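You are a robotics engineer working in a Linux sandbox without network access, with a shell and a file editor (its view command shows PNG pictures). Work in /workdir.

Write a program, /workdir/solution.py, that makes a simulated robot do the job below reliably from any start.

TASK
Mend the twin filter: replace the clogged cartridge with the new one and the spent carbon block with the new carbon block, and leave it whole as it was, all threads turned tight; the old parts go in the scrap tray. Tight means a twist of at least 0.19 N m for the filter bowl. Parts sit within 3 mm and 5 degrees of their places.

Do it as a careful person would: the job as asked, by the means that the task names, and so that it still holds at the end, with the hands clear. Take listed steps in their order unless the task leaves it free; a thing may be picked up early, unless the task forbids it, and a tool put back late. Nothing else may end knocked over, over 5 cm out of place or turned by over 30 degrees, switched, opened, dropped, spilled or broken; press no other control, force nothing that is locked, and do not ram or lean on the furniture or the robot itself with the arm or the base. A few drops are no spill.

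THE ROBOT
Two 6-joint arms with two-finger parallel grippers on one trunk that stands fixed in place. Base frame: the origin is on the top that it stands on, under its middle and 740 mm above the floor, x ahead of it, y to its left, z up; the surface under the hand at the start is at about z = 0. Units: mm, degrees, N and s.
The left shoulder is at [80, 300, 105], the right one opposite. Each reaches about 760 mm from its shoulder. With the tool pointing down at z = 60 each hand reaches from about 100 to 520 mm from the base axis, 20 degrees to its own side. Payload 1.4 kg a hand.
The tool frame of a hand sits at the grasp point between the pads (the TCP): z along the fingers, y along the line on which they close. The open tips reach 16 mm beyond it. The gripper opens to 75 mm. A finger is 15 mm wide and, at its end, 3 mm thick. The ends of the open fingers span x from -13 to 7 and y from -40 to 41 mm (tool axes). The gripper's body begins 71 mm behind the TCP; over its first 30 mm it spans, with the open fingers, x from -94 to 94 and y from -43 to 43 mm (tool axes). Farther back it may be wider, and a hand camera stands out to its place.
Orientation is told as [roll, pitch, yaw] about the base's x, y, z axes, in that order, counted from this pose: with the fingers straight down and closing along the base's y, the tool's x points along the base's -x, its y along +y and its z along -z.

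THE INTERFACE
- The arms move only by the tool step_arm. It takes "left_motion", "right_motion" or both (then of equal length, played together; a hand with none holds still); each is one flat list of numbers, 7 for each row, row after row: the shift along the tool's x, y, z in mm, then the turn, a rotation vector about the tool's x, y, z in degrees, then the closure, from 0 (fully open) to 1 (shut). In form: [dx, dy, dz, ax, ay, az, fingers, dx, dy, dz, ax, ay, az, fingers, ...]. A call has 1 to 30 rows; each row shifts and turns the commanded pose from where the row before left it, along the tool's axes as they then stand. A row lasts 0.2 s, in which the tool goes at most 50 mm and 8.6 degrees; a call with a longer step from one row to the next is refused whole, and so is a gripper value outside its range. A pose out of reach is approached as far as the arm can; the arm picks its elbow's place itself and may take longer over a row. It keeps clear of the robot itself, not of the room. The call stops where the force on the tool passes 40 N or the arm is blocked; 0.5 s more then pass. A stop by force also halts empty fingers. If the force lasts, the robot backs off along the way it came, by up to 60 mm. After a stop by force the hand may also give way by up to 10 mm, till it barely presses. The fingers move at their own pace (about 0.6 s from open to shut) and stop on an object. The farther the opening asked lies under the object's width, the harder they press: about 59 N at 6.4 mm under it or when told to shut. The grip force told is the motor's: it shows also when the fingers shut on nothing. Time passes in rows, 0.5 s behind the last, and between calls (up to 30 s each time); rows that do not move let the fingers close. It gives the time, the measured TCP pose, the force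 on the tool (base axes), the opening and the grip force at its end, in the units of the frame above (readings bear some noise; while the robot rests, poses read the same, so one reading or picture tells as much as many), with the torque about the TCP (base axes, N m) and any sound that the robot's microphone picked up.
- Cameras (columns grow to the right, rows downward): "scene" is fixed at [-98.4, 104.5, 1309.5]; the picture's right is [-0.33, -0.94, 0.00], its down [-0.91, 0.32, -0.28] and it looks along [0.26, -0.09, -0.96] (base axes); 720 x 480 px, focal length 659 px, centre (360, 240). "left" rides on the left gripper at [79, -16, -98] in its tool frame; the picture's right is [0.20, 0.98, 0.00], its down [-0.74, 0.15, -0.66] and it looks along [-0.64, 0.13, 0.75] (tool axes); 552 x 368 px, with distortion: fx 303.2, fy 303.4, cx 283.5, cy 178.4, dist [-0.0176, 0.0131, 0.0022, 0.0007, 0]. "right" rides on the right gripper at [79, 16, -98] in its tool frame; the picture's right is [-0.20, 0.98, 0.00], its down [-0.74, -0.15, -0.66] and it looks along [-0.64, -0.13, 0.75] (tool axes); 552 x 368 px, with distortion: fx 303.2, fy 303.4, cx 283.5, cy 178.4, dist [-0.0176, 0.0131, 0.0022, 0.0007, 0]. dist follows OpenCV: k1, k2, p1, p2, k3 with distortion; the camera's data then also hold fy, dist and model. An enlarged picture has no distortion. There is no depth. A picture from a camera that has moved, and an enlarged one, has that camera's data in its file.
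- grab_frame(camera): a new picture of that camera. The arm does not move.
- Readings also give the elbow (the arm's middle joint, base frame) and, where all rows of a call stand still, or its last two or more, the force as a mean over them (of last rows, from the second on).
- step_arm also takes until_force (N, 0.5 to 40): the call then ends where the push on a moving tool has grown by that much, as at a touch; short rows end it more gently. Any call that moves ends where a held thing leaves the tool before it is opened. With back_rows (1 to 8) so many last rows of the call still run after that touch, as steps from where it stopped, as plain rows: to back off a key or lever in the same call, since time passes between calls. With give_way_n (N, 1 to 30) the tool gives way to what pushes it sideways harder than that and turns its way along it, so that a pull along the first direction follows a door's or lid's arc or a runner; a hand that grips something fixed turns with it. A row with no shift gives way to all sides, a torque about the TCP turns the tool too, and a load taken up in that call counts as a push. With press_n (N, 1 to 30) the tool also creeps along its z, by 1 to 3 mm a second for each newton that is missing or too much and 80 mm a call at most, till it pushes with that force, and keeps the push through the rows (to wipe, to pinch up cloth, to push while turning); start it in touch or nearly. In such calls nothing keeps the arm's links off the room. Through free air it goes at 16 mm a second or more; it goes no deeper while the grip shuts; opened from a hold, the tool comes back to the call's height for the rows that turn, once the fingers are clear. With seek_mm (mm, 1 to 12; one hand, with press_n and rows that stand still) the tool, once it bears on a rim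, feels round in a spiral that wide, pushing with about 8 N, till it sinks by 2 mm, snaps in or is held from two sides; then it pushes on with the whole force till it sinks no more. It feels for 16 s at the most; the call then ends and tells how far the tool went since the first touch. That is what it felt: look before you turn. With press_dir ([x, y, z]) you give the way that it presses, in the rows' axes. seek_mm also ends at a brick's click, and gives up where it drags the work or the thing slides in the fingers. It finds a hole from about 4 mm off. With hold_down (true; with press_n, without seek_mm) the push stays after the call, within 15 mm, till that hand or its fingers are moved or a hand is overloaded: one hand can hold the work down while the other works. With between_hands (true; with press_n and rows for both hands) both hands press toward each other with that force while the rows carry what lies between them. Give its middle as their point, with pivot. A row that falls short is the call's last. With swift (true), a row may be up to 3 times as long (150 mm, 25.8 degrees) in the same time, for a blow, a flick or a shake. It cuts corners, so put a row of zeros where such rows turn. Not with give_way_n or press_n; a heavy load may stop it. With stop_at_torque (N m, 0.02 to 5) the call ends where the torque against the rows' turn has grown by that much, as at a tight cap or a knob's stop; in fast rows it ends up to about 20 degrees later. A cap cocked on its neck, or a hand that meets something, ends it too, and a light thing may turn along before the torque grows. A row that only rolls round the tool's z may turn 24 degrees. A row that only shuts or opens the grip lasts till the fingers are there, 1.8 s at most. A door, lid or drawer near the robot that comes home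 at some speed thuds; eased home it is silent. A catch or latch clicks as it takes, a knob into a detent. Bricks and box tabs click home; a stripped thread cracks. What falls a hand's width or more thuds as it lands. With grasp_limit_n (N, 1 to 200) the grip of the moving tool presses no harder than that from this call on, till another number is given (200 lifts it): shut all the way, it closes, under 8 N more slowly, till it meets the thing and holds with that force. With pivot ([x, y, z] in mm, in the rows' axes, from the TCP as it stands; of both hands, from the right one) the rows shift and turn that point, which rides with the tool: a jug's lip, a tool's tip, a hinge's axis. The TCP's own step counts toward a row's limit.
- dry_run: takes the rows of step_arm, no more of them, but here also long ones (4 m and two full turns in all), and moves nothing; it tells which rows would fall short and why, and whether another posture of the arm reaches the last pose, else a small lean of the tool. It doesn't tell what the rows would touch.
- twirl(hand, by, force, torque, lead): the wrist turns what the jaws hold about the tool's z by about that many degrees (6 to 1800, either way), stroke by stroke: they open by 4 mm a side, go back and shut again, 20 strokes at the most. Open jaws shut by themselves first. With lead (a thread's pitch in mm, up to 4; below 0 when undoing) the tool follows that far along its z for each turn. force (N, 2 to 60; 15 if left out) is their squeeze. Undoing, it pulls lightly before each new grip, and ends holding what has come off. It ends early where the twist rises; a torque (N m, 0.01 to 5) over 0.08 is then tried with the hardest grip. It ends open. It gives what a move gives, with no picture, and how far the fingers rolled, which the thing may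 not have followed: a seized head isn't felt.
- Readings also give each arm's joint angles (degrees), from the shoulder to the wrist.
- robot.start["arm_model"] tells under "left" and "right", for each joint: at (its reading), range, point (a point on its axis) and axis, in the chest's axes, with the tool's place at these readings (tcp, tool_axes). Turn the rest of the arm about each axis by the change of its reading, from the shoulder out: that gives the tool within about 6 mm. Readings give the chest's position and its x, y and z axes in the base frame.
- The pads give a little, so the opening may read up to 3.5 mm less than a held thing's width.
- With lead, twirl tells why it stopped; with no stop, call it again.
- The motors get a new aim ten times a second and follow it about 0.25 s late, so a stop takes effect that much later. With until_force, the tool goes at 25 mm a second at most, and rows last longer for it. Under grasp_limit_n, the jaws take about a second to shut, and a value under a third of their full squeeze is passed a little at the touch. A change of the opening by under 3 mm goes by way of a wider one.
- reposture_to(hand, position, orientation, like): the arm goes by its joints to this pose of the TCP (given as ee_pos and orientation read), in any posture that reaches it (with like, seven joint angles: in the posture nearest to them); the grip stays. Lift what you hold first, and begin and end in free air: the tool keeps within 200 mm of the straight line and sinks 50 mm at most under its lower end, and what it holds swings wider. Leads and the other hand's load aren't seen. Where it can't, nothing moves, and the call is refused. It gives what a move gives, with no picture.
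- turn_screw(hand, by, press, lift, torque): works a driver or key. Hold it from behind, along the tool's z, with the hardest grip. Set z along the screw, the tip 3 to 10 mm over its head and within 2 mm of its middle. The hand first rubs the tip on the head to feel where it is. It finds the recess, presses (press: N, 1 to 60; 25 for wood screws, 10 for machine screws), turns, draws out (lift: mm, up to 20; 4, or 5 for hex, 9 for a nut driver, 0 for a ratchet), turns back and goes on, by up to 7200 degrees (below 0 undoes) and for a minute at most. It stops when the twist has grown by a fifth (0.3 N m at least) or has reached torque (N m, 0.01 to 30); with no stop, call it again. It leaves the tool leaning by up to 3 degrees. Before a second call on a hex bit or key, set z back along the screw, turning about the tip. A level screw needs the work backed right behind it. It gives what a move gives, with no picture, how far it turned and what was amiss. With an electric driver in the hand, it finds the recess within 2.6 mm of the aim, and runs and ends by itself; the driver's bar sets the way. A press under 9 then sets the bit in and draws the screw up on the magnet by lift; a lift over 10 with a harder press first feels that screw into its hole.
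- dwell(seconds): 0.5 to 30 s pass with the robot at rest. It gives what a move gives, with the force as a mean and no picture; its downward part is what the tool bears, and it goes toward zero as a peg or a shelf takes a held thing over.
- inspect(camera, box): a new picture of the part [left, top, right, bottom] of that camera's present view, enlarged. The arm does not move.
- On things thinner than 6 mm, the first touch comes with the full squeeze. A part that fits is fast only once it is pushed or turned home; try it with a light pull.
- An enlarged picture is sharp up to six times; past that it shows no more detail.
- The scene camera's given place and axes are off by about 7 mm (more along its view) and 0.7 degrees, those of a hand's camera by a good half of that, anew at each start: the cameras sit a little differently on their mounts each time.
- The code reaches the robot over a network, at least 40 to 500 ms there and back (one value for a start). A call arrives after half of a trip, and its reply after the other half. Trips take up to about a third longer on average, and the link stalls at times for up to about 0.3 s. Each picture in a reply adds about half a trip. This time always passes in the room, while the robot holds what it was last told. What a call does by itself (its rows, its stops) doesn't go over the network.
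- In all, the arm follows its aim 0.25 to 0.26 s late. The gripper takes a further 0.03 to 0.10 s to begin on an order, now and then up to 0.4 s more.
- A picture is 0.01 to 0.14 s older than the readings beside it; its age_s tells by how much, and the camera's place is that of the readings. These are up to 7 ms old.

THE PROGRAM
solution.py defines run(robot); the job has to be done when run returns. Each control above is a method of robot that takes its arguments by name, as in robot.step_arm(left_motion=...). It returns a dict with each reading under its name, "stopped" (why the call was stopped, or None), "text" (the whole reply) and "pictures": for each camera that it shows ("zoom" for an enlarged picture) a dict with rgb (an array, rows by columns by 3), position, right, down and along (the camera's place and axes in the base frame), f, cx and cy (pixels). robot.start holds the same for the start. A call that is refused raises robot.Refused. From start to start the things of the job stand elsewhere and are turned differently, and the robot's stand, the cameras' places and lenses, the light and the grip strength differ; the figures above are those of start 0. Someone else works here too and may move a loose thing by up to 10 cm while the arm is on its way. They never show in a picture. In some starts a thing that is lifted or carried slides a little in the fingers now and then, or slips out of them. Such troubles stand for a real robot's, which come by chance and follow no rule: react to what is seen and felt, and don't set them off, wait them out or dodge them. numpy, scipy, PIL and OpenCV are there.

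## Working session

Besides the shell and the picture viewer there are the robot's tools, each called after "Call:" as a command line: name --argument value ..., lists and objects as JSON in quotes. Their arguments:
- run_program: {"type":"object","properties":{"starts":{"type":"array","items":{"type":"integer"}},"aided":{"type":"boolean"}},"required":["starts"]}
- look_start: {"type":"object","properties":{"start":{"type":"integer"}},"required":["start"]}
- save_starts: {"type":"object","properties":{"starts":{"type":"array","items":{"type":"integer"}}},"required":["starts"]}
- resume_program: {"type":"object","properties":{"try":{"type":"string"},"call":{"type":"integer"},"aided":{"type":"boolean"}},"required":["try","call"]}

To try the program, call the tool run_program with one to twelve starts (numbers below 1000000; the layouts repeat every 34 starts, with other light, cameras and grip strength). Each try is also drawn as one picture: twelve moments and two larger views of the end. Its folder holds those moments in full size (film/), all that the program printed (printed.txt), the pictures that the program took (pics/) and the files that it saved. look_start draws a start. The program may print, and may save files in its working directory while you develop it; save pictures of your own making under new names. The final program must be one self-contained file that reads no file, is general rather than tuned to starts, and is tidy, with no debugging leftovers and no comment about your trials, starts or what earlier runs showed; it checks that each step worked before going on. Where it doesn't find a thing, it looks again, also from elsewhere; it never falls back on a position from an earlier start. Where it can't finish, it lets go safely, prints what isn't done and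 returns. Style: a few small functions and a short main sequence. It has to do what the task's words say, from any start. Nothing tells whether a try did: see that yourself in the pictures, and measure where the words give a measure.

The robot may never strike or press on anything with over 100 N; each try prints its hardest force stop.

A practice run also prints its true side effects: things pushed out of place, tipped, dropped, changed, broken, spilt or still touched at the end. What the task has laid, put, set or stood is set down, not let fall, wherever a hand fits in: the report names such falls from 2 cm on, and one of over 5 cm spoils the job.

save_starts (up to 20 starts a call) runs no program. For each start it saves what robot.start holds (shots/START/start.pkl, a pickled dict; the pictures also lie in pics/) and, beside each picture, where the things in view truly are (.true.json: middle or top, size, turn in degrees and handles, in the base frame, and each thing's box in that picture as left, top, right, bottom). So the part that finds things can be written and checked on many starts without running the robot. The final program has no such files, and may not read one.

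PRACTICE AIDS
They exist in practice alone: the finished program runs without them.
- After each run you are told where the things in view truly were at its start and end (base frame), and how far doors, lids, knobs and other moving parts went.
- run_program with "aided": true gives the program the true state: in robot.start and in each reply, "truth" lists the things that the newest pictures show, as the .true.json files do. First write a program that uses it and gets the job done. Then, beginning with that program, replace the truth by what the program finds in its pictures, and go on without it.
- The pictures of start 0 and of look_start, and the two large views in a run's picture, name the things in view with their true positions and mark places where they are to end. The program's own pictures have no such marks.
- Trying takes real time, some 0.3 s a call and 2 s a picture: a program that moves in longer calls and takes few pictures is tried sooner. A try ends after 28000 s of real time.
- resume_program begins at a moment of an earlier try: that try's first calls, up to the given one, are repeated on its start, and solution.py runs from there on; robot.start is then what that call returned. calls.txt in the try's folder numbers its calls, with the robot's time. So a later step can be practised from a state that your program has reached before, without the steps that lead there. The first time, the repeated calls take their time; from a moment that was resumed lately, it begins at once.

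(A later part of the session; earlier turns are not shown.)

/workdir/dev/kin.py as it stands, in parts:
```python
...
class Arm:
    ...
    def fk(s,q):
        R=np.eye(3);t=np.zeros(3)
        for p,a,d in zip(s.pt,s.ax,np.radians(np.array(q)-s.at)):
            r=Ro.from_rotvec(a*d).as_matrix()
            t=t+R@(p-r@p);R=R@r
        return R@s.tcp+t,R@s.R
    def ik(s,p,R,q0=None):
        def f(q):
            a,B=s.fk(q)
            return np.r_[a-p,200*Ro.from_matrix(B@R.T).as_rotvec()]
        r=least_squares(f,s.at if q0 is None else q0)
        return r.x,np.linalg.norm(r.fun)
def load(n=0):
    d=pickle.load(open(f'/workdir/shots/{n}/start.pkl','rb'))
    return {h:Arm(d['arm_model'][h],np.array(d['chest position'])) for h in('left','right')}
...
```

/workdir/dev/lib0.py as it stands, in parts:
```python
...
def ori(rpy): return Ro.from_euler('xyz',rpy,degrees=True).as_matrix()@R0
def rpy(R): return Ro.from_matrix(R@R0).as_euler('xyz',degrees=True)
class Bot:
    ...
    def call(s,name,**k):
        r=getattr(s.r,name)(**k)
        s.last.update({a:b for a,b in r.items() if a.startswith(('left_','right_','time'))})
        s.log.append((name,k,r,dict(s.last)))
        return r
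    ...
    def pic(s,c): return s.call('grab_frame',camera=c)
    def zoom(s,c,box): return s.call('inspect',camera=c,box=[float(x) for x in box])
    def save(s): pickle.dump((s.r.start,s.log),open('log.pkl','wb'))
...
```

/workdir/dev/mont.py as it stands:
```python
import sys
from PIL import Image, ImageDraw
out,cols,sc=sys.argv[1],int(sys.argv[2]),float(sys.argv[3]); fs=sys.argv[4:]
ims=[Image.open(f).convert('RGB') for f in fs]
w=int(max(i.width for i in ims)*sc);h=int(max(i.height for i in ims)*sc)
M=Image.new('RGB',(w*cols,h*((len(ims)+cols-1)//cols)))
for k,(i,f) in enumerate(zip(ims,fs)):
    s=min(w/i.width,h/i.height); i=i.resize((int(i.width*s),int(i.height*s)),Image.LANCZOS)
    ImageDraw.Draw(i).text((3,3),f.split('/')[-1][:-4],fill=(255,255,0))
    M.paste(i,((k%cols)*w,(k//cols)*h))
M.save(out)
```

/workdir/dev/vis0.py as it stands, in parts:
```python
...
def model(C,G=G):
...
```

View /workdir/t.png

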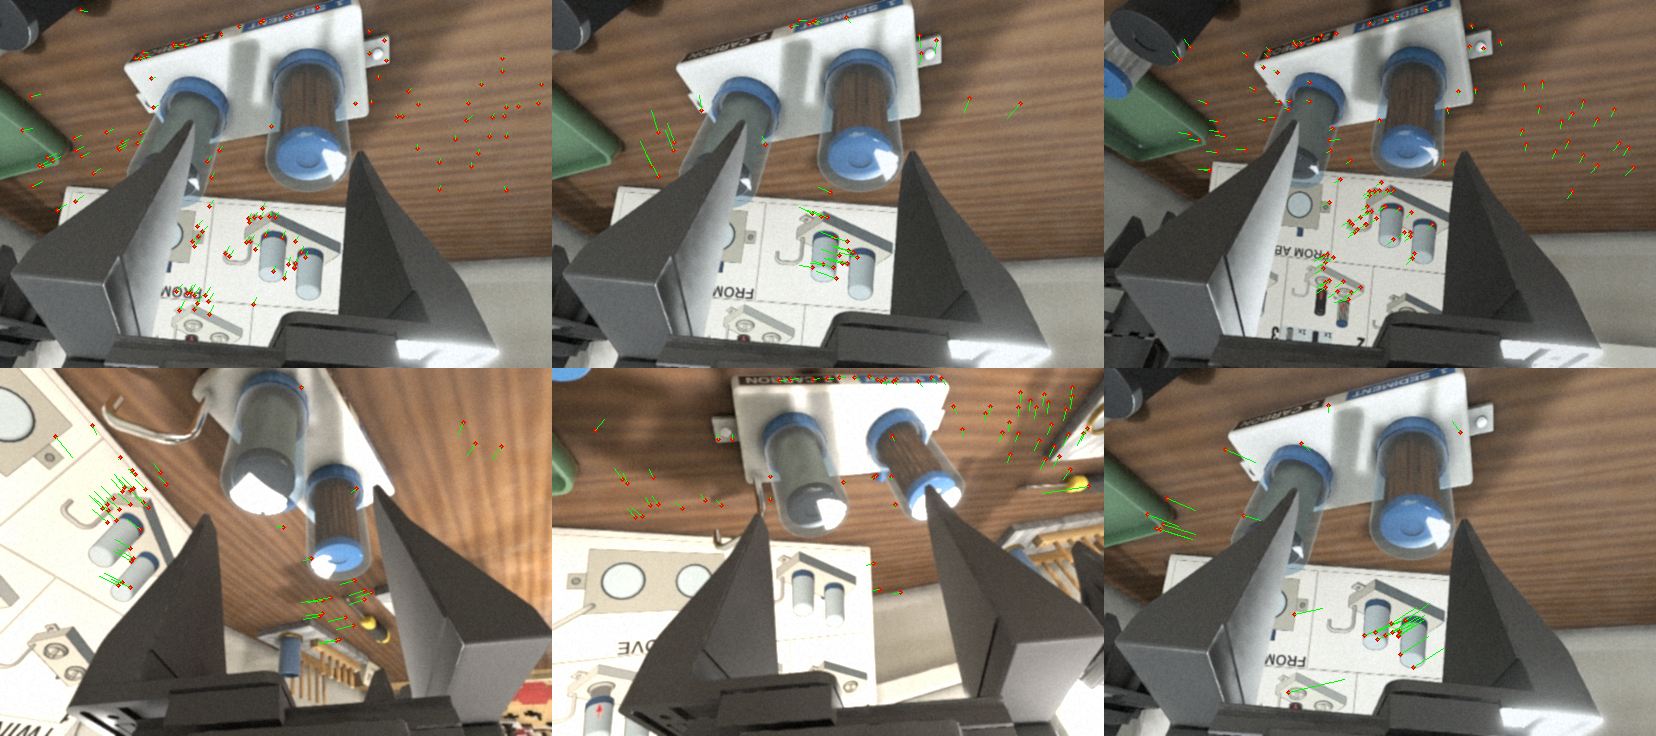

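```bash
cd /workdir; sed -n '/^class Arm/,/^def load/p' dev/kin.py | head -n -1 > /tmp/arm.py; (echo "from scipy.optimize import least_squares"; cat /tmp/arm.py) >> dev/lib0.py; cat >> dev/lib0.py <<'E'
class Cal:
    def __init__(s,b,h,off):
        s.b=b;s.h=h;s.off=np.array(off);st=b.r.start
        s.A=Arm(b.model[h],np.array([0,0,105.1]))
    def q(s): return np.array(s.b.last[s.h+'_joint angles'])[s.A.idx]
    def true(s): return s.A.fk(s.q()+s.off)
    def go(s,p,R,**k):
        q,e=s.A.ik(np.array(p,float),R,s.q()+s.off)
        return s.b.go(s.h,*s.A.fk(q-s.off),**k)
def tr(r,names=('filter bowl','clogged cartridge')): return [(t['name'][:8],t['centre'],t['yaw'],t['tilt']) for t in r['truth'] if t['name'] in names]
def brief(r,h): return ' | '.join(l for l in r['text'].split('\n') if not l.startswith((('right' if h=='left' else 'left')+'_','chest',h+'_elbow')))
E
cat > dev/e2.py <<'E'
def run(robot):
    b=Bot(robot); b.model=robot.start['arm_model']; h='left'
    c=Cal(b,h,[-2.76,4.05,-2.97,4.1,-0.23,-0.19])
    c.go([330,290,190],ori([0,-15,0]))
    R=ori([0,0,-35])
    c.go([310,122,165],R,fix=1); b.pic(h)
    c.go([310,122,108],R,fix=1,v=15); b.pic(h)
    b.zoom('scene',[240,160,400,290])
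    b.grip[h]=1
    r=b.call('step_arm',left_motion=[0,0,0,0,0,0,1]*2); print(brief(r,h)); r=b.pic(h); print(tr(r))
    for k in range(6):
        r=b.call('twirl',hand=h,by=-180,force=40,lead=-3); print(brief(r,h)); print(c.true()[0],rpy(c.true()[1]))
        r=b.pic(h); print(tr(r))
        if b.last['left_finger_gap']<58: break
    b.save()
E
cat dev/lib0.py dev/e2.py > solution.py
```

```text
(no output)
```

Call:
run_program --starts '[0]' --aided true

```text
start 0: the program ran to its end; ended at 161 s after 22 calls; force stops 0; side effects: none; picture: runs/005_start0/film.png
truly, at the start (base frame, mm): new cartridge middle [203.0, -111.0, 46.0], turned 134.0 degrees; new carbon block middle [190.0, -32.0, 46.0], turned -96.0 degrees; filter bowl middle [310.0, 122.0, 80.0], turned -90.0 degrees; filter bowl middle [310.0, 18.0, 80.0], turned -90.0 degrees; clogged cartridge middle [310.0, 122.0, 74.0], turned -90.0 degrees; spent carbon block middle [310.0, 18.0, 74.0], turned -90.0 degrees; scrap top [288.0, -263.0, 4.0], turned -86.0 degrees; scrap tray middle [288.0, -263.0, 15.0], turned -86.0 degrees; cross screwdriver middle [435.0, 490.0, 15.0], turned -90.0 degrees; twin filter leaflet middle [565.0, -76.0, 133.0], turned -108.0 degrees; bare marble slab middle [300.0, 550.0, 16.0], turned -90.0 degrees; finished plate stand middle [620.0, 610.0, 64.0], turned -90.0 degrees
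truly, at the end (base frame, mm): new cartridge middle [203.0, -111.0, 46.0], turned 134.0 degrees; new carbon block middle [190.0, -32.0, 46.0], turned -96.0 degrees; filter bowl middle [310.0, 122.0, 86.0], turned -99.0 degrees; filter bowl middle [310.0, 18.0, 80.0], turned -90.0 degrees; clogged cartridge middle [310.0, 122.0, 74.0], turned -89.0 degrees; spent carbon block middle [310.0, 18.0, 74.0], turned -90.0 degrees; scrap top [288.0, -263.0, 4.0], turned -86.0 degrees; scrap tray middle [288.0, -263.0, 15.0], turned -86.0 degrees; twin filter leaflet middle [565.0, -76.0, 133.0], turned -108.0 degrees; cross screwdriver middle [435.0, 490.0, 15.0], turned -90.0 degrees; bare marble slab middle [300.0, 550.0, 16.0], turned -90.0 degrees
 left_mean force: [-0.24, 0.36, -0.22] | left_ft_torque: [0.0, -0.02, -0.02] | left_finger_gap: 69.9 | left_grasp_force: 0.0 | left_joint angles: [38.3, 13.7, 0.0, 90.2, 71.5, 90.7, -1.5] | fingers rolled: -180.0 | strokes: 3
[310.8 124.1 111.4] [  0.5   0.6 -37.2]
[('filter b', [310.0, 122.0, 83.0], -93.0, 0), ('filter b', [310.0, 18.0, 80.0], -90.0, 0), ('clogged ', [310.0, 122.0, 74.0], -90.0, 0)]
time_s: 91.2 | left_ee_pos: [306.1, 110.2, 120.2] | left_orientation: [0.9, -4.3, -41.2] | left_force: [0.2, 0.0, 0.4] | left_mean force: [-0.02, 0.47, 0.12] | left_ft_torque: [-0.03, -0.01, 0.01] | left_finger_gap: 69.9 | left_grasp_force: 0.0 | left_joint angles: [38.4, 14.1, 0.0, 89.3, 72.3, 90.7, -2.8] | fingers rolled: -180.0 | strokes: 3
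[311.5 124.2 113.3] [  0.4   0.9 -38.6]
[('filter b', [310.0, 122.0, 84.0], 85.0, 0), ('filter b', [310.0, 18.0, 80.0], -90.0, 0), ('clogged ', [310.0, 122.0, 74.0], -90.0, 0)]
time_s: 114.1 | left_ee_pos: [306.2, 110.0, 122.3] | left_orientation: [0.4, -3.5, -42.5] | left_force: [0.0, 0.1, -0.5] | left_mean force: [-0.11, 0.34, -0.12] | left_ft_torque: [0.0, 0.01, 0.02] | left_finger_gap: 69.9 | left_grasp_force: 0.1 | left_joint angles: [38.3, 14.9, 0.0, 87.8, 73.7, 90.2, -4.2] | fingers rolled: -180.0 | strokes: 3
[312.1 123.9 115.8] [ -0.1   1.6 -39.9]
[('filter b', [310.0, 122.0, 86.0], -96.0, 0), ('filter b', [310.0, 18.0, 80.0], -90.0, 0), ('clogged ', [310.0, 122.0, 74.0], -90.0, 0)]
time_s: 138.5 | left_ee_pos: [304.2, 107.2, 126.9] | left_orientation: [2.1, -3.6, -43.1] | left_force: [0.4, 0.2, 0.7] | left_mean force: [0.25, -0.09, 0.08] | left_ft_torque: [-0.01, 0.03, -0.03] | left_finger_gap: 69.5 | left_grasp_force: 0.0 | left_joint angles: [39.8, 14.7, 0.0, 87.0, 74.5, 91.9, -3.3] | fingers rolled: -180.0 | strokes: 3
[309.9 120.8 120.5] [  1.6   1.5 -40.5]
[('filter b', [310.0, 122.0, 86.0], 83.0, 0), ('filter b', [310.0, 18.0, 80.0], -90.0, 0), ('clogged ', [310.0, 122.0, 74.0], -90.0, 0)]
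time_s: 159.8 | left_ee_pos: [302.2, 105.2, 130.0] | left_orientation: [2.9, -3.7, -44.1] | left_force: [-0.6, 0.6, -1.4] | left_mean force: [-0.21, 0.56, -0.12] | left_ft_torque: [0.04, 0.01, 0.0] | left_finger_gap: 69.5 | left_grasp_force: 0.1 | left_joint angles: [40.7, 14.5, 0.0, 86.6, 75.0, 92.7, -3.4] | fingers rolled: -180.0 | strokes: 3
[308.1 119.1 123.4] [  2.4   1.4 -41.5]
[('filter b', [310.0, 122.0, 86.0], -99.0, 0), ('filter b', [310.0, 18.0, 80.0], -90.0, 0), ('clogged ', [310.0, 122.0, 74.0], -89.0, 0)]
```

```bash
cd /workdir; head -12 runs/005_start0/printed.txt | cut -c1-500; python3 dev/mont.py t.png 3 0.9 $(ls runs/005_start0/pics/*.png | grep -v 000_ | sed -n '1,4p;9,10p')
```

```text
left go [331.3 277.4 195.8] [ -0.  -20.2  -2.5] err [ 0.  -0.1  1.2] [-0.1  0.2 -0.2] F [1.3, 0.6, 1.7] [0.03, 0.03, -0.03] q [4.8, -6.6, 0.0, 94.1, 72.6, 90.6, 2.1]  
left go [303.8 108.7 171.9] [  0.2  -5.2 -37.6] err [-0.   0.5 -1.9] [-0.1 -0.5  0.4] F [-0.9, 1.1, -0.8] [-0.04, -0.05, -0.02] q [38.2, 13.7, 0.0, 78.1, 82.5, 90.5, 1.0]  
left go [303.8 108.7 171.9] [  0.2  -5.2 -37.6] err [ 1.  -0.1 -0. ] [ 0.1 -0.   0.2] F [-0.1, 0.4, -0.1] [-0.01, -0.03, 0.02] q [38.1, 14.7, 0.0, 76.5, 83.7, 90.3, 0.7]  
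left go [304.6 108.1 114.7] [  0.2  -5.2 -37.6] err [-0.2  0.2  1.3] [0.5 0.4 0.1] F [0.6, -0.4, 0.9] [0.0, 0.04, 0.03] q [38.2, 13.8, 0.0, 90.5, 71.1, 90.3, 0.7]  
left go [304.6 108.1 114.7] [  0.2  -5.2 -37.6] err [-0.6 -0.2 -1. ] [ 0.   0.3 -0.2] F [1.6, -1.2, 0.8] [0.05, 0.02, -0.01] q [38.2, 13.5, 0.0, 91.4, 70.3, 90.1, 0.5]  
time_s: 11.1 | left_ee_pos: [305.5, 110.2, 113.2] | left_orientation: [0.7, -4.9, -38.1] | left_force: [0.3, 0.8, -0.5] | left_mean force: [0.04, 0.24, 0.18] | left_ft_torque: [0.0, -0.09, 0.07] | left_finger_gap: 54.9 | left_grasp_force: 58.6 | left_joint angles: [38.1, 13.4, 0.0, 91.6, 70.0, 90.7, -0.1] | left joints allow a turn about the tool's z of: [120.0, -120.0]
[('filter b', [310.0, 122.0, 80.0], -90.0, 0), ('filter b', [310.0, 18.0, 80.0], -90.0, 0), ('clogged ', [310.0, 122.0, 74.0], -90.0, 0)]
time_s: 44.4 | left_ee_pos: [306.1, 110.1, 115.8] | left_orientation: [0.4, -5.1, -39.0] | left_force: [0.7, 0.5, -0.2] | left_mean force: [0.09, 0.13, 0.06] | left_ft_torque: [0.0, 0.0, -0.02] | left_finger_gap: 69.9 | left_grasp_force: 0.0 | left_joint angles: [38.0, 13.4, 0.0, 91.0, 70.5, 90.3, -1.1] | fingers rolled: -180.0 | strokes: 4
[311.4 123.9 109.2] [  0.1   0.1 -36.5]
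[('filter b', [310.0, 122.0, 81.0], 88.0, 0), ('filter b', [310.0, 18.0, 80.0], -90.0, 0), ('clogged ', [310.0, 122.0, 74.0], -90.0, 0)]
time_s: 67.8 | left_ee_pos: [305.7, 110.2, 117.7] | left_orientation: [0.9, -4.6, -39.8] | left_force: [0.2, -0.4, 0.5] | left_mean force: [-0.24, 0.36, -0.22] | left_ft_torque: [0.0, -0.02, -0.02] | left_finger_gap: 69.9 | left_grasp_force: 0.0 | left_joint angles: [38.3, 13.7, 0.0, 90.2, 71.5, 90.7, -1.5] | fingers rolled: -180.0 | strokes: 3
[310.8 124.1 111.4] [  0.5   0.6 -37.2]
```

View /workdir/t.png

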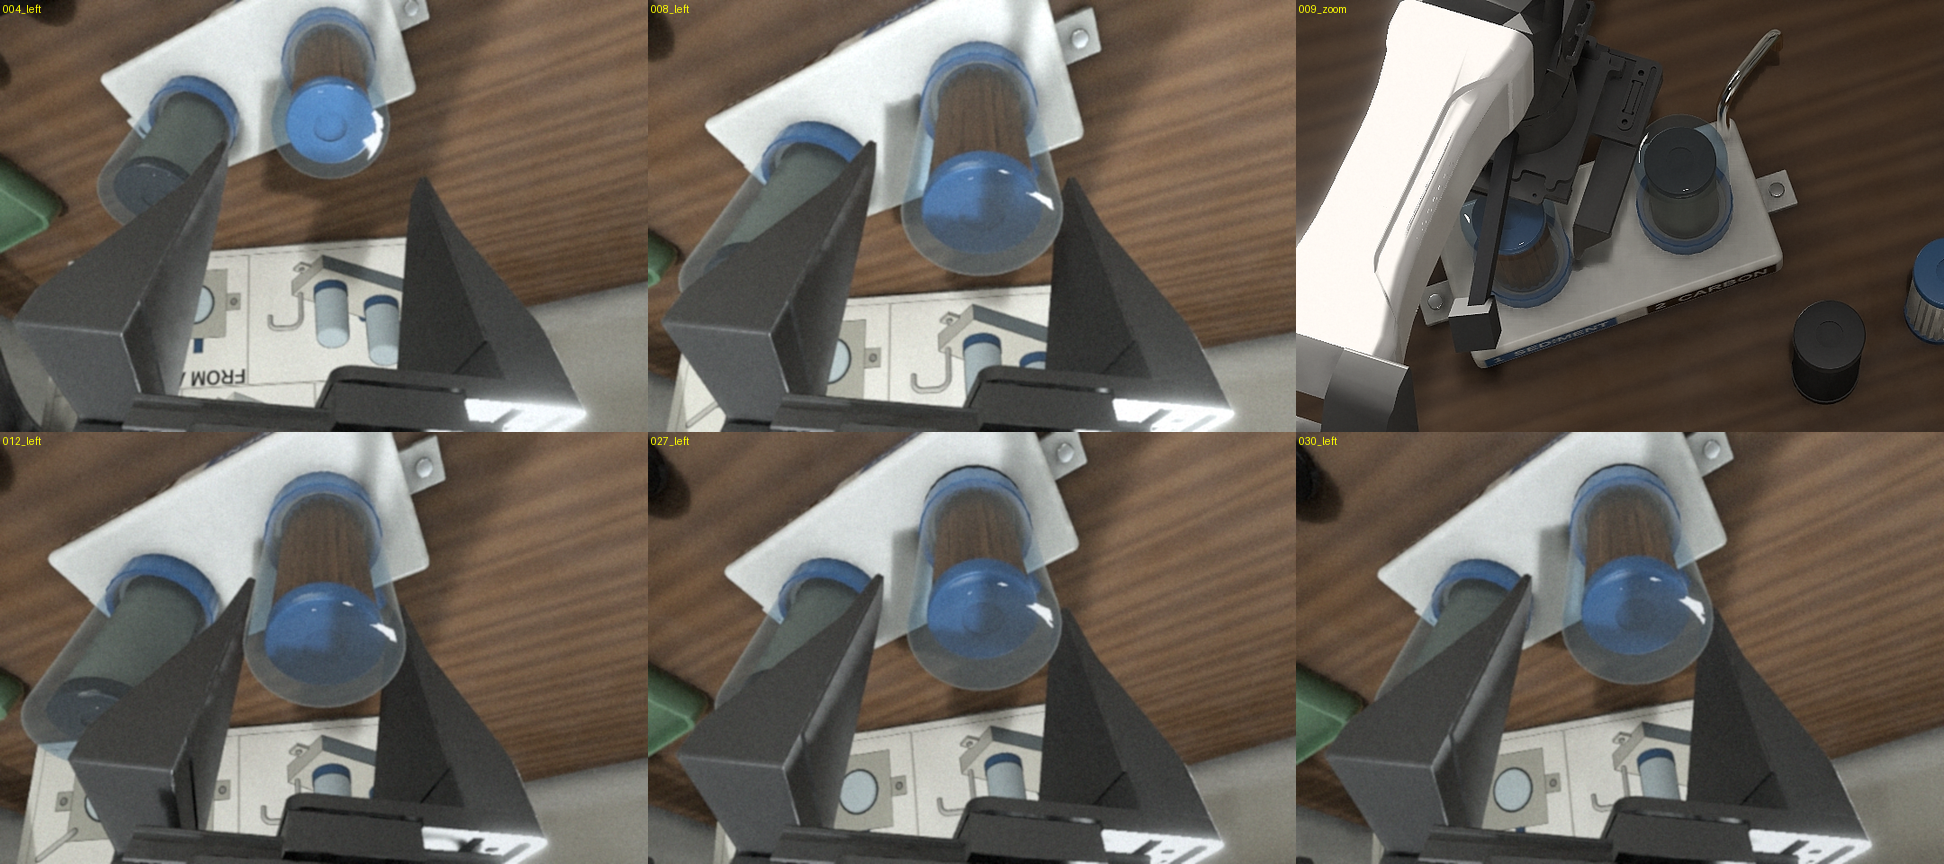

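```bash
cd /workdir; cat runs/005_start0/calls.txt | tr '\n' ';'; cat >> dev/lib0.py <<'E'
def lean(yaw,tilt): return Ro.from_euler('z',yaw,degrees=True).as_matrix()@ori([0,-tilt,0])
def grip(b,h,g,**k):
    b.grip[h]=g; r=b.call('step_arm',**{h+'_motion':[0,0,0,0,0,0,g]*2},**k); print('grip',r[h+'_finger_gap'],r[h+'_grasp_force'],r[h+'_force'],r['stopped']); return r
E
cat > dev/e3.py <<'E'
def run(robot):
    print(robot.start.keys())
    b=Bot(robot); b.model=pickle.load(open('/workdir/shots/0/start.pkl','rb'))['arm_model']; h='left'
    c=Cal(b,h,[-2.76,4.05,-2.97,4.1,-0.23,-0.19])
    R=lean(-36,22)
    grip(b,h,0)
    c.go([311,123,116],R,fix=1,quiet=True); grip(b,h,1); print(tr(b.pic(h)))
    for z in(130,160,190,222):
        c.go([311,123,z],R,v=8); print(tr(b.pic(h)))
    c.go([300,250,222],lean(-12,22))
    c.go([300,250,100],lean(-12,22)); print(tr(b.pic(h)))
    r=c.go([300,250,70],lean(-12,22),until_force=5); print(brief(r,h)); print(c.true()[0],tr(b.pic(h)))
    grip(b,h,0)
    c.go([290,250,170],lean(-12,22)); print(tr(b.pic(h)))
    c.go([311,123,170],R); b.pic(h)
    c.go([311,123,103],R,fix=1);b.pic(h); grip(b,h,1); print(tr(b.pic(h)))
    for z in(110,125,160):
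        c.go([311,123,z],R,v=8); print(tr(b.pic(h)))
    c.go([300,220,200],R); b.pic(h); b.zoom('scene',[262,205,332,275])
    c.go([350,120,260],lean(-30,100)); b.zoom('scene',[200,120,380,260]); b.pic(h)
    b.save()
E
cat dev/lib0.py dev/e3.py > solution.py
```

```text
1 1.5 s step_arm;2 3.6 s step_arm;3 4.7 s step_arm;4 5.1 s grab_frame;5 7.0 s step_arm;6 8.0 s step_arm;7 8.4 s grab_frame;8 8.9 s inspect;9 11.1 s step_arm;10 11.4 s grab_frame;11 44.4 s twirl;12 44.8 s grab_frame;13 67.8 s twirl;14 68.2 s grab_frame;15 91.2 s twirl;16 91.6 s grab_frame;17 114.1 s twirl;18 114.5 s grab_frame;19 138.5 s twirl;20 138.8 s grab_frame;21 159.8 s twirl;22 160.2 s grab_frame;
```

Call:
resume_program --try "runs/005_start0" --call 19 --aided true

```text
start 0: the program ran to its end; ended at 185 s after 40 calls; force stops 0; side effects: wf old sediment is still touched; picture: runs/006_start0/film.png
truly, at the start (base frame, mm): new cartridge middle [203.0, -111.0, 46.0], turned 134.0 degrees; new carbon block middle [190.0, -32.0, 46.0], turned -96.0 degrees; filter bowl middle [310.0, 122.0, 80.0], turned -90.0 degrees; filter bowl middle [310.0, 18.0, 80.0], turned -90.0 degrees; clogged cartridge middle [310.0, 122.0, 74.0], turned -90.0 degrees; spent carbon block middle [310.0, 18.0, 74.0], turned -90.0 degrees; scrap top [288.0, -263.0, 4.0], turned -86.0 degrees; scrap tray middle [288.0, -263.0, 15.0], turned -86.0 degrees; cross screwdriver middle [435.0, 490.0, 15.0], turned -90.0 degrees; twin filter leaflet middle [565.0, -76.0, 133.0], turned -108.0 degrees; bare marble slab middle [300.0, 550.0, 16.0], turned -90.0 degrees; finished plate stand middle [620.0, 610.0, 64.0], turned -90.0 degrees
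truly, at the end (base frame, mm): new cartridge middle [203.0, -111.0, 46.0], turned 134.0 degrees; new carbon block middle [190.0, -32.0, 46.0], turned -96.0 degrees; filter bowl middle [301.0, 246.0, 51.0], turned 108.0 degrees; filter bowl middle [310.0, 18.0, 80.0], turned -90.0 degrees; clogged cartridge middle [371.0, 103.0, 244.0], turned -111.0 degrees; spent carbon block middle [310.0, 18.0, 74.0], turned -90.0 degrees; scrap top [288.0, -263.0, 4.0], turned -86.0 degrees; scrap tray middle [288.0, -263.0, 15.0], turned -86.0 degrees; twin filter leaflet middle [565.0, -76.0, 133.0], turned -108.0 degrees
as the tool got
[298.6 250.6  85.9] [('filter b', [301.0, 244.0, 52.0], 108.0, 2), ('filter b', [310.0, 18.0, 80.0], -90.0, 0), ('clogged ', [310.0, 122.0, 74.0], -90.0, 0)]
grip 75.0 0.0 [1.3, 0.4, 0.6] None
left go [290.2 238.8 173.7] [  0.1 -27.2 -14.5] err [ 0.3 -0.2 -3.4] [-0.   0.2 -0. ] F [-0.1, -0.1, -0.7] [-0.02, -0.03, 0.03] q [14.9, -21.7, 0.0, 113.1, 61.6, 90.2, 0.4]  
[('filter b', [301.0, 246.0, 51.0], 108.0, 0), ('filter b', [310.0, 18.0, 80.0], -90.0, 0), ('clogged ', [310.0, 122.0, 74.0], -90.0, 0)]
left go [304.1 110.3 178.7] [  0.2 -27.2 -38.6] err [-0.5  0.5  2.3] [-0.1 -0.2  0.5] F [-0.2, 1.4, -1.6] [0.0, 0.0, -0.03] q [38.0, -6.7, 0.0, 99.6, 59.7, 90.2, -0.1]  
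left go [305.1 109.5 111.6] [  0.2 -27.2 -38.6] err [-0.1 -0.5  2.3] [-0.  -0.3 -0.2] F [0.3, -0.2, 1.1] [0.07, 0.02, 0.0] q [38.1, -7.0, 0.0, 115.3, 44.3, 90.0, -0.7]  
left go [305.1 109.5 111.6] [  0.2 -27.2 -38.6] err [ 0.3 -0.  -0.2] [ 0.1 -0.1 -0.1] F [-0.1, 0.2, -1.2] [-0.01, -0.06, 0.04] q [37.9, -6.8, 0.0, 115.6, 44.0, 89.9, -0.8]  
grip 40.5 59.2 [-0.7, -0.1, 1.2] None
[('filter b', [301.0, 246.0, 51.0], 108.0, 0), ('filter b', [310.0, 18.0, 80.0], -90.0, 0), ('clogged ', [309.0, 121.0, 75.0], -89.0, 2)]
left go [305.  109.6 118.5] [  0.2 -27.2 -38.6] err [ 0.9  0.1 -2.9] [-0.   0.1 -0.2] F [0.1, 0.1, -1.3] [0.02, -0.06, -0.02] q [37.6, -6.8, 0.0, 114.6, 45.1, 89.6, -0.9]  
[('filter b', [301.0, 246.0, 51.0], 108.0, 0), ('filter b', [310.0, 18.0, 80.0], -90.0, 0), ('clogged ', [309.0, 121.0, 79.0], -89.0, 2)]
left go [304.8 109.8 133.5] [  0.2 -27.2 -38.6] err [-1.7  1.5 -2.2] [ 0.4  0.7 -0.2] F [-0.5, 0.4, -0.6] [-0.03, -0.02, -0.01] q [37.7, -7.0, 0.0, 111.0, 49.6, 89.7, -0.8]  
[('filter b', [301.0, 246.0, 51.0], 108.0, 0), ('filter b', [310.0, 18.0, 80.0], -90.0, 0), ('clogged ', [306.0, 123.0, 95.0], -89.0, 2)]
left go [304.2 110.2 168.6] [  0.2 -27.2 -38.6] err [-0.5  0.5  1. ] [-0.1  0.   0.2] F [0.2, 1.7, -1.2] [-0.01, 0.02, -0.04] q [37.9, -6.9, 0.0, 102.4, 57.3, 89.9, -0.4]  
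[('filter b', [301.0, 246.0, 51.0], 108.0, 0), ('filter b', [310.0, 18.0, 80.0], -90.0, 0), ('clogged ', [307.0, 123.0, 133.0], -88.0, 1)]
left go [297.8 208.4 205.2] [  2.  -26.8 -39.3] err [-0.6 -1.6 -0.6] [-0.   0.2  0.2] F [-0.2, 0.0, -1.7] [-0.04, -0.03, 0.01] q [20.0, -15.8, 0.0, 101.0, 68.8, 83.3, -17.1]  
left go [330.1 114.9 274.1] [-177.8  -74.8  145.3] err [ 1.1  1.1 -1. ] [ 0.7 -0.  -0.1] F [1.0, 0.6, 0.9] [0.05, 0.05, -0.02] q [35.7, -44.4, 0.0, 157.2, -37.6, 92.8, -0.8]
```

```bash
cd /workdir; head -20 runs/006_start0/printed.txt | cut -c1-330; ls runs/006_start0/pics/*.png | xargs -n1 basename | tr '\n' ' '; python3 dev/mont.py t.png 3 0.8 $(ls runs/006_start0/pics/*.png | grep -v 000_ | sed -n '1p;4,5p;6p;9,11p;14,17p;18p')
```

```text
dict_keys(['stopped', 'text', 'time_s', 'left_ee_pos', 'left_orientation', 'left_force', 'left_mean force', 'left_ft_torque', 'left_finger_gap', 'left_grasp_force', 'left_joint angles', 'left_elbow', 'right_ee_pos', 'right_orientation', 'right_force', 'right_mean force', 'right_ft_torque', 'right_finger_gap', 'right_grasp_force'
grip 74.7 0.1 [0.2, -0.1, 0.6] None
grip 55.3 59.3 [0.5, 0.9, -0.7] None
[('filter b', [308.0, 121.0, 86.0], 84.0, 2), ('filter b', [310.0, 18.0, 80.0], -90.0, 0), ('clogged ', [310.0, 122.0, 74.0], -90.0, 0)]
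left go [304.7 109.8 138.5] [  0.2 -27.2 -38.6] err [-0.9  1.2 -1.9] [-0.   0.3  0.2] F [-0.1, 0.7, -1.9] [-0.07, -0.02, 0.01] q [37.7, -7.3, 0.0, 110.2, 50.1, 89.7, -0.6]  
[('filter b', [308.0, 123.0, 98.0], 84.0, 2), ('filter b', [310.0, 18.0, 80.0], -90.0, 0), ('clogged ', [310.0, 122.0, 74.0], -90.0, 0)]
left go [304.2 110.2 168.6] [  0.2 -27.2 -38.6] err [0.3 0.6 0.1] [-0.   0.3  0.1] F [0.5, 0.1, -0.6] [0.03, 0.02, 0.02] q [37.7, -6.7, 0.0, 102.4, 57.3, 89.7, -0.6]  
[('filter b', [308.0, 122.0, 130.0], 84.0, 2), ('filter b', [310.0, 18.0, 80.0], -90.0, 0), ('clogged ', [310.0, 122.0, 74.0], -90.0, 0)]
left go [303.8 110.6 198.9] [  0.2 -27.2 -38.6] err [-0.2 -0.4 -0.3] [ 0.2 -0.2 -0.1] F [0.4, 0.0, -1.0] [-0.03, -0.02, -0.01] q [38.1, -5.6, 0.0, 94.5, 63.9, 90.1, -0.7]  
[('filter b', [308.0, 122.0, 161.0], 84.0, 3), ('filter b', [310.0, 18.0, 80.0], -90.0, 0), ('clogged ', [310.0, 122.0, 74.0], -90.0, 0)]
left go [303.3 110.9 231.4] [  0.2 -27.2 -38.6] err [ 0.  -1.1  0.3] [ 0.1 -0.3 -0.2] F [-0.2, 0.5, -2.1] [0.0, -0.02, -0.03] q [38.2, -3.4, 0.0, 84.6, 71.4, 90.2, -0.6]  
[('filter b', [307.0, 121.0, 194.0], 84.0, 3), ('filter b', [310.0, 18.0, 80.0], -90.0, 0), ('clogged ', [310.0, 122.0, 74.0], -90.0, 0)]
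left go [298.8 238.6 227.2] [  0.2 -27.2 -14.6] err [ 1.9 -1.1  0. ] [-0.1  0.3 -0. ] F [0.3, -0.9, -0.9] [0.01, -0.02, 0.02] q [14.6, -15.6, 0.0, 95.5, 73.3, 90.0, 0.1]  
left go [301.3 238.  104.2] [  0.2 -27.2 -14.6] err [-0.6  1.2  1.7] [-0.1 -0.   0.2] F [0.9, -0.8, 0.9] [0.05, 0.07, 0.06] q [14.2, -21.0, 0.0, 127.4, 46.3, 90.0, -0.1]  
[('filter b', [301.0, 244.0, 68.0], 108.0, 2), ('filter b', [310.0, 18.0, 80.0], -90.0, 0), ('clogged ', [310.0, 122.0, 74.0], -90.0, 0)]
left go [301.8 237.9  74.4] [  0.2 -27.2 -14.6] err [-1.5  0.6 15.6] [-0.   0.1  0.1] F [0.7, 0.4, 1.3] [-0.04, 0.09, 0.0] q [14.4, -20.6, 0.0, 130.8, 42.7, 90.1, 0.0] stopped in row 2 (left hand): the force on the tool changed by as much as was asked; the commanded pose now lies on the row's line, as far along as the tool got 
time_s: 159.8 | left_ee_pos: [300.3, 238.5, 90.0] | left_orientation: [0.1, -27.1, -14.4] | left_force: [0.7, 0.4, 1.3] | left_ft_torque: [-0.04, 0.09, 0.0] | left_finger_gap: 55.1 | left_grasp_force: 59.0 | left_joint angles: [14.4, -20.6, 0.0, 130.8, 42.7, 90.1, 0.0] | left joints allow a turn about the tool's z of: [120.0, -1
[298.6 250.6  85.9] [('filter b', [301.0, 244.0, 52.0], 108.0, 2), ('filter b', [310.0, 18.0, 80.0], -90.0, 0), ('clogged ', [310.0, 122.0, 74.0], -90.0, 0)]
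grip 75.0 0.0 [1.3, 0.4, 0.6] None
left go [290.2 238.8 173.7] [  0.1 -27.2 -14.5] err [ 0.3 -0.2 -3.4] [-0.   0.2 -0. ] F [-0.1, -0.1, -0.7] [-0.02, -0.03, 0.03] q [14.9, -21.7, 0.0, 113.1, 61.6, 90.2, 0.4]  
032_left.png 035_left.png 037_left.png 039_left.png 041_left.png 045_left.png 047_left.png 050_left.png 053_left.png 056_left.png 058_left.png 060_left.png 063_left.png 065_left.png 067_left.png 068_zoom.png 070_zoom.png 071_left.png 
```

View /workdir/t.png

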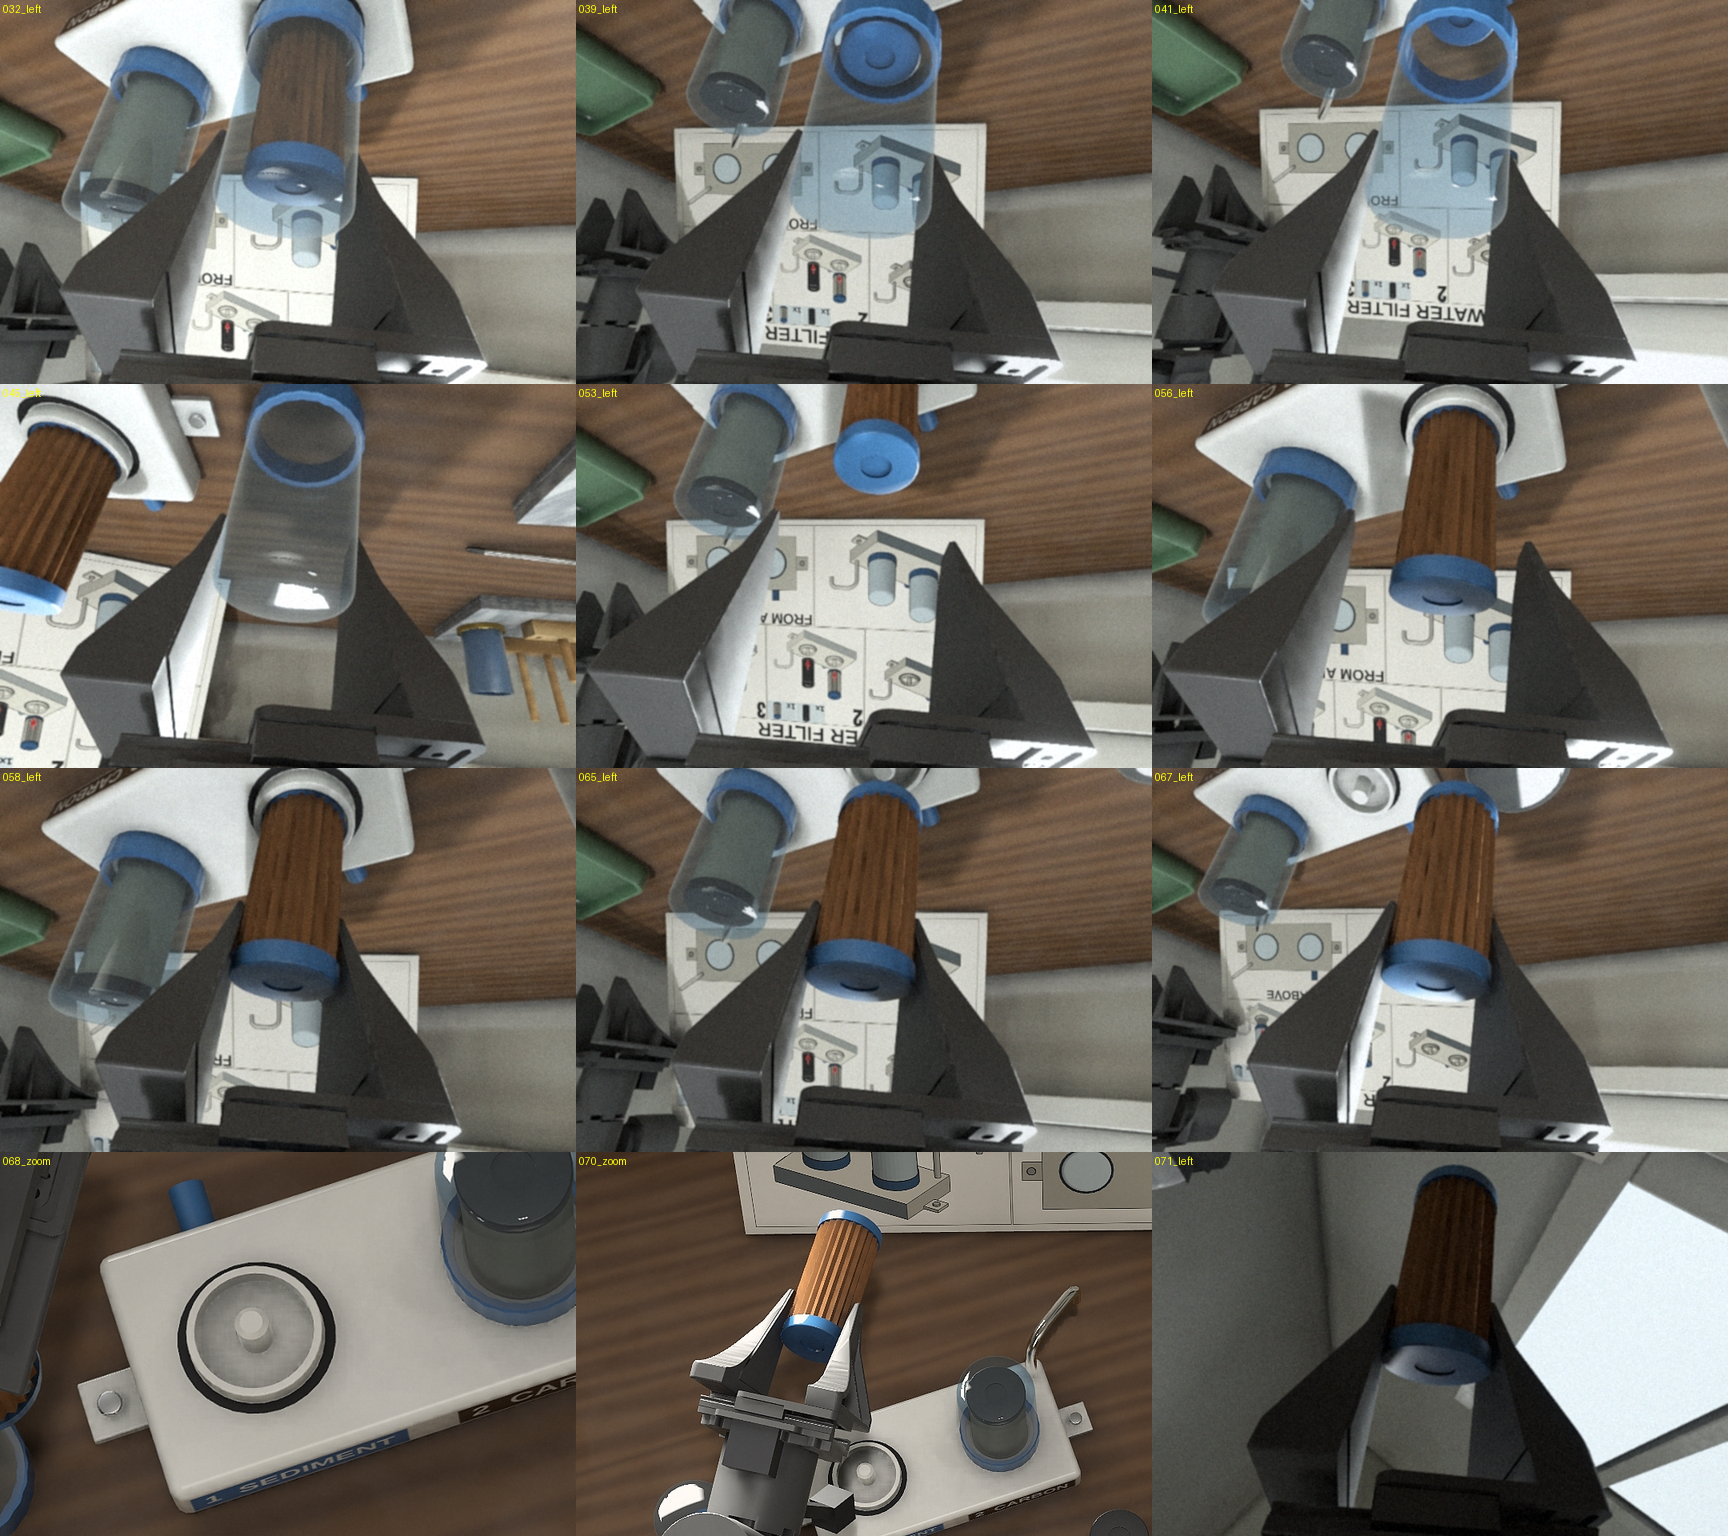

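```bash
cd /workdir; tail -n 24 runs/006_start0/calls.txt | tr '\n' ';'; cat > dev/e4.py <<'E'
def run(robot):
    b=Bot(robot); b.model=pickle.load(open('/workdir/shots/0/start.pkl','rb'))['arm_model']; h='left'
    c=Cal(b,h,[-2.76,4.05,-2.97,4.1,-0.23,-0.19]); b.grip[h]=1
    R=lean(-36,22); n=('clogged cartridge',)
    down=[float(x) for x in R.T@[0,0,-1]]
    for dx,dy in((0,0),(2,0),(0,3),(-4,0),(0,-5),(5,5)):
        p=np.array([313+dx,123+dy,0.])
        c.go(p+[0,0,135],R,fix=2,quiet=True); t0=tr(b.pic(h),n)
        r=c.go(p+[0,0,95],R,until_force=6,quiet=True,v=4); print(dx,dy,t0,'touch',c.true()[0],r['left_force'],tr(b.pic(h),n))
        t=r['time_s']
        r=b.call('step_arm',left_motion=[0,0,0,0,0,0,1]*3,press_n=10,seek_mm=6,press_dir=down)
        print('   seek',r['time_s']-t,c.true()[0],r['left_force'],r['stopped'],[l for l in r['text'].split('\n') if not l.startswith(('left_','right_','chest','time'))],tr(b.pic(h),n))
        c.go(c.true()[0]+[0,0,30],R,quiet=True)
    b.save()
E
cat dev/lib0.py dev/e4.py > solution.py
```

```text
36 159.8 s step_arm;37 160.2 s grab_frame;38 161.8 s step_arm;39 163.3 s step_arm;40 163.6 s grab_frame;41 165.7 s step_arm;42 166.0 s grab_frame;43 167.6 s step_arm;44 168.6 s step_arm;45 169.0 s grab_frame;46 170.8 s step_arm;47 171.2 s grab_frame;48 172.4 s step_arm;49 172.8 s grab_frame;50 174.5 s step_arm;51 174.9 s grab_frame;52 176.9 s step_arm;53 177.2 s grab_frame;54 179.0 s step_arm;55 179.4 s grab_frame;56 179.9 s inspect;57 183.3 s step_arm;58 183.7 s inspect;59 184.2 s grab_frame;
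```

Call:
resume_program --try "runs/006_start0" --call 52 --aided true

```text
start 0: the program ran to its end; ended at 337 s after 54 calls; force stops 0; side effects: wf old sediment is still touched; picture: runs/007_start0/film.png
truly, at the start (base frame, mm): new cartridge middle [203.0, -111.0, 46.0], turned 134.0 degrees; new carbon block middle [190.0, -32.0, 46.0], turned -96.0 degrees; filter bowl middle [310.0, 122.0, 80.0], turned -90.0 degrees; filter bowl middle [310.0, 18.0, 80.0], turned -90.0 degrees; clogged cartridge middle [310.0, 122.0, 74.0], turned -90.0 degrees; spent carbon block middle [310.0, 18.0, 74.0], turned -90.0 degrees; scrap top [288.0, -263.0, 4.0], turned -86.0 degrees; scrap tray middle [288.0, -263.0, 15.0], turned -86.0 degrees; cross screwdriver middle [435.0, 490.0, 15.0], turned -90.0 degrees; twin filter leaflet middle [565.0, -76.0, 133.0], turned -108.0 degrees; bare marble slab middle [300.0, 550.0, 16.0], turned -90.0 degrees; finished plate stand middle [620.0, 610.0, 64.0], turned -90.0 degrees
truly, at the end (base frame, mm): new cartridge middle [203.0, -111.0, 46.0], turned 134.0 degrees; new carbon block middle [190.0, -32.0, 46.0], turned -96.0 degrees; filter bowl middle [301.0, 246.0, 51.0], turned 108.0 degrees; filter bowl middle [310.0, 18.0, 80.0], turned -90.0 degrees; clogged cartridge middle [289.0, 136.0, 103.0], turned -89.0 degrees; spent carbon block middle [310.0, 18.0, 74.0], turned -90.0 degrees; scrap top [288.0, -263.0, 4.0], turned -86.0 degrees; scrap tray middle [288.0, -263.0, 15.0], turned -86.0 degrees; twin filter leaflet middle [565.0, -76.0, 133.0], turned -108.0 degrees; cross screwdriver middle [435.0, 490.0, 15.0], turned -90.0 degrees; bare marble slab middle [300.0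, 550.0, 16.0], turned -90.0 degrees
0 0 [('clogged ', [310.0, 122.0, 107.0], -89.0, 2)] touch [312.4 123.7 102.2] [-0.9, -0.3, 0.1] [('clogged ', [309.0, 121.0, 75.0], -89.0, 2)]
   seek 18.0 [308.2 118.  103.3] [0.6, 2.1, 6.2] None ["left joints allow a turn about the tool's z of: [130.0, -120.0]", 'the left tool went since the first touch: [-2.5, -1.8, 0.6]'] [('clogged ', [308.0, 120.0, 75.0], -87.0, 4)]
2 0 [('clogged ', [310.0, 121.0, 108.0], -89.0, 3)] touch [314.4 122.1 102.6] [-0.1, 0.0, -0.5] [('clogged ', [311.0, 121.0, 75.0], -89.0, 2)]
   seek 18.099999999999994 [312.3 124.9 102.1] [-0.3, 0.6, 6.5] None ["left joints allow a turn about the tool's z of: [120.0, -120.0]", 'the left tool went since the first touch: [-2.4, 1.6, -0.4]'] [('clogged ', [310.0, 122.0, 74.0], -88.0, 1)]
0 3 [('clogged ', [309.0, 125.0, 108.0], -88.0, 3)] touch [314.5 123.7 102.2] [0.3, 1.2, -0.6] [('clogged ', [311.0, 121.0, 75.0], -89.0, 2)]
   seek 18.299999999999983 [311.4 124.7 101.8] [0.4, 0.6, 5.9] None ["left joints allow a turn about the tool's z of: [120.0, -120.0]", 'the left tool went since the first touch: [-2.6, 1.1, -0.2]'] [('clogged ', [309.0, 122.0, 74.0], -88.0, 1)]
-4 0 [('clogged ', [305.0, 122.0, 109.0], -88.0, 3)] touch [310.8 121.4 121.7] [0.7, -0.5, 0.4] [('clogged ', [307.0, 120.0, 94.0], -88.0, 2)]
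   seek 19.200000000000045 [309.2 119.4 102.8] [1.4, 0.9, 7.2] None ["left joints allow a turn about the tool's z of: [120.0, -120.0]", 'the left tool went since the first touch: [-3.2, -0.7, 0.3]'] [('clogged ', [309.0, 120.0, 75.0], -87.0, 4)]
0 -5 [('clogged ', [310.0, 116.0, 109.0], -88.0, 2)] touch [313.4 120.6 102.6] [-0.4, 1.1, -1.2] [('clogged ', [311.0, 120.0, 75.0], -88.0, 3)]
   seek 18.0 [310.6 121.2 102.5] [0.1, 0.1, 7.5] None ["left joints allow a turn about the tool's z of: [120.0, -120.0]", 'the left tool went since the first touch: [-2.9, 0.7, -0.1]'] [('clogged ', [309.0, 121.0, 75.0], -87.0, 3)]
5 5 [('clogged ', [313.0, 125.0, 109.0], -88.0, 3)] touch [319.7 128.1 121.7] [-0.4, -0.6, 0.7] [('clogged ', [316.0, 125.0, 94.0], -88.0, 2)]
   seek 18.19999999999999 [314.5 125.3 123.3] [0.5, 0.0, 7.7] None ["left joints allow a turn about the tool's z of: [120.0, -120.0]", 'the left tool went since the first touch: [-4.4, -0.6, 0.7]'] [('clogged ', [315.0, 123.0, 95.0], -87.0, 5)]
```

```bash
cd /workdir; cat runs/007_start0/printed.txt | cut -c1-600
```

```text
0 0 [('clogged ', [310.0, 122.0, 107.0], -89.0, 2)] touch [312.4 123.7 102.2] [-0.9, -0.3, 0.1] [('clogged ', [309.0, 121.0, 75.0], -89.0, 2)]
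   seek 18.0 [308.2 118.  103.3] [0.6, 2.1, 6.2] None ["left joints allow a turn about the tool's z of: [130.0, -120.0]", 'the left tool went since the first touch: [-2.5, -1.8, 0.6]'] [('clogged ', [308.0, 120.0, 75.0], -87.0, 4)]
2 0 [('clogged ', [310.0, 121.0, 108.0], -89.0, 3)] touch [314.4 122.1 102.6] [-0.1, 0.0, -0.5] [('clogged ', [311.0, 121.0, 75.0], -89.0, 2)]
   seek 18.099999999999994 [312.3 124.9 102.1] [-0.3, 0.6, 6.5] None ["left joints allow a turn about the tool's z of: [120.0, -120.0]", 'the left tool went since the first touch: [-2.4, 1.6, -0.4]'] [('clogged ', [310.0, 122.0, 74.0], -88.0, 1)]
0 3 [('clogged ', [309.0, 125.0, 108.0], -88.0, 3)] touch [314.5 123.7 102.2] [0.3, 1.2, -0.6] [('clogged ', [311.0, 121.0, 75.0], -89.0, 2)]
   seek 18.299999999999983 [311.4 124.7 101.8] [0.4, 0.6, 5.9] None ["left joints allow a turn about the tool's z of: [120.0, -120.0]", 'the left tool went since the first touch: [-2.6, 1.1, -0.2]'] [('clogged ', [309.0, 122.0, 74.0], -88.0, 1)]
-4 0 [('clogged ', [305.0, 122.0, 109.0], -88.0, 3)] touch [310.8 121.4 121.7] [0.7, -0.5, 0.4] [('clogged ', [307.0, 120.0, 94.0], -88.0, 2)]
   seek 19.200000000000045 [309.2 119.4 102.8] [1.4, 0.9, 7.2] None ["left joints allow a turn about the tool's z of: [120.0, -120.0]", 'the left tool went since the first touch: [-3.2, -0.7, 0.3]'] [('clogged ', [309.0, 120.0, 75.0], -87.0, 4)]
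0 -5 [('clogged ', [310.0, 116.0, 109.0], -88.0, 2)] touch [313.4 120.6 102.6] [-0.4, 1.1, -1.2] [('clogged ', [311.0, 120.0, 75.0], -88.0, 3)]
   seek 18.0 [310.6 121.2 102.5] [0.1, 0.1, 7.5] None ["left joints allow a turn about the tool's z of: [120.0, -120.0]", 'the left tool went since the first touch: [-2.9, 0.7, -0.1]'] [('clogged ', [309.0, 121.0, 75.0], -87.0, 3)]
5 5 [('clogged ', [313.0, 125.0, 109.0], -88.0, 3)] touch [319.7 128.1 121.7] [-0.4, -0.6, 0.7] [('clogged ', [316.0, 125.0, 94.0], -88.0, 2)]
   seek 18.19999999999999 [314.5 125.3 123.3] [0.5, 0.0, 7.7] None ["left joints allow a turn about the tool's z of: [120.0, -120.0]", 'the left tool went since the first touch: [-4.4, -0.6, 0.7]'] [('clogged ', [315.0, 123.0, 95.0], -87.0, 5)]
```

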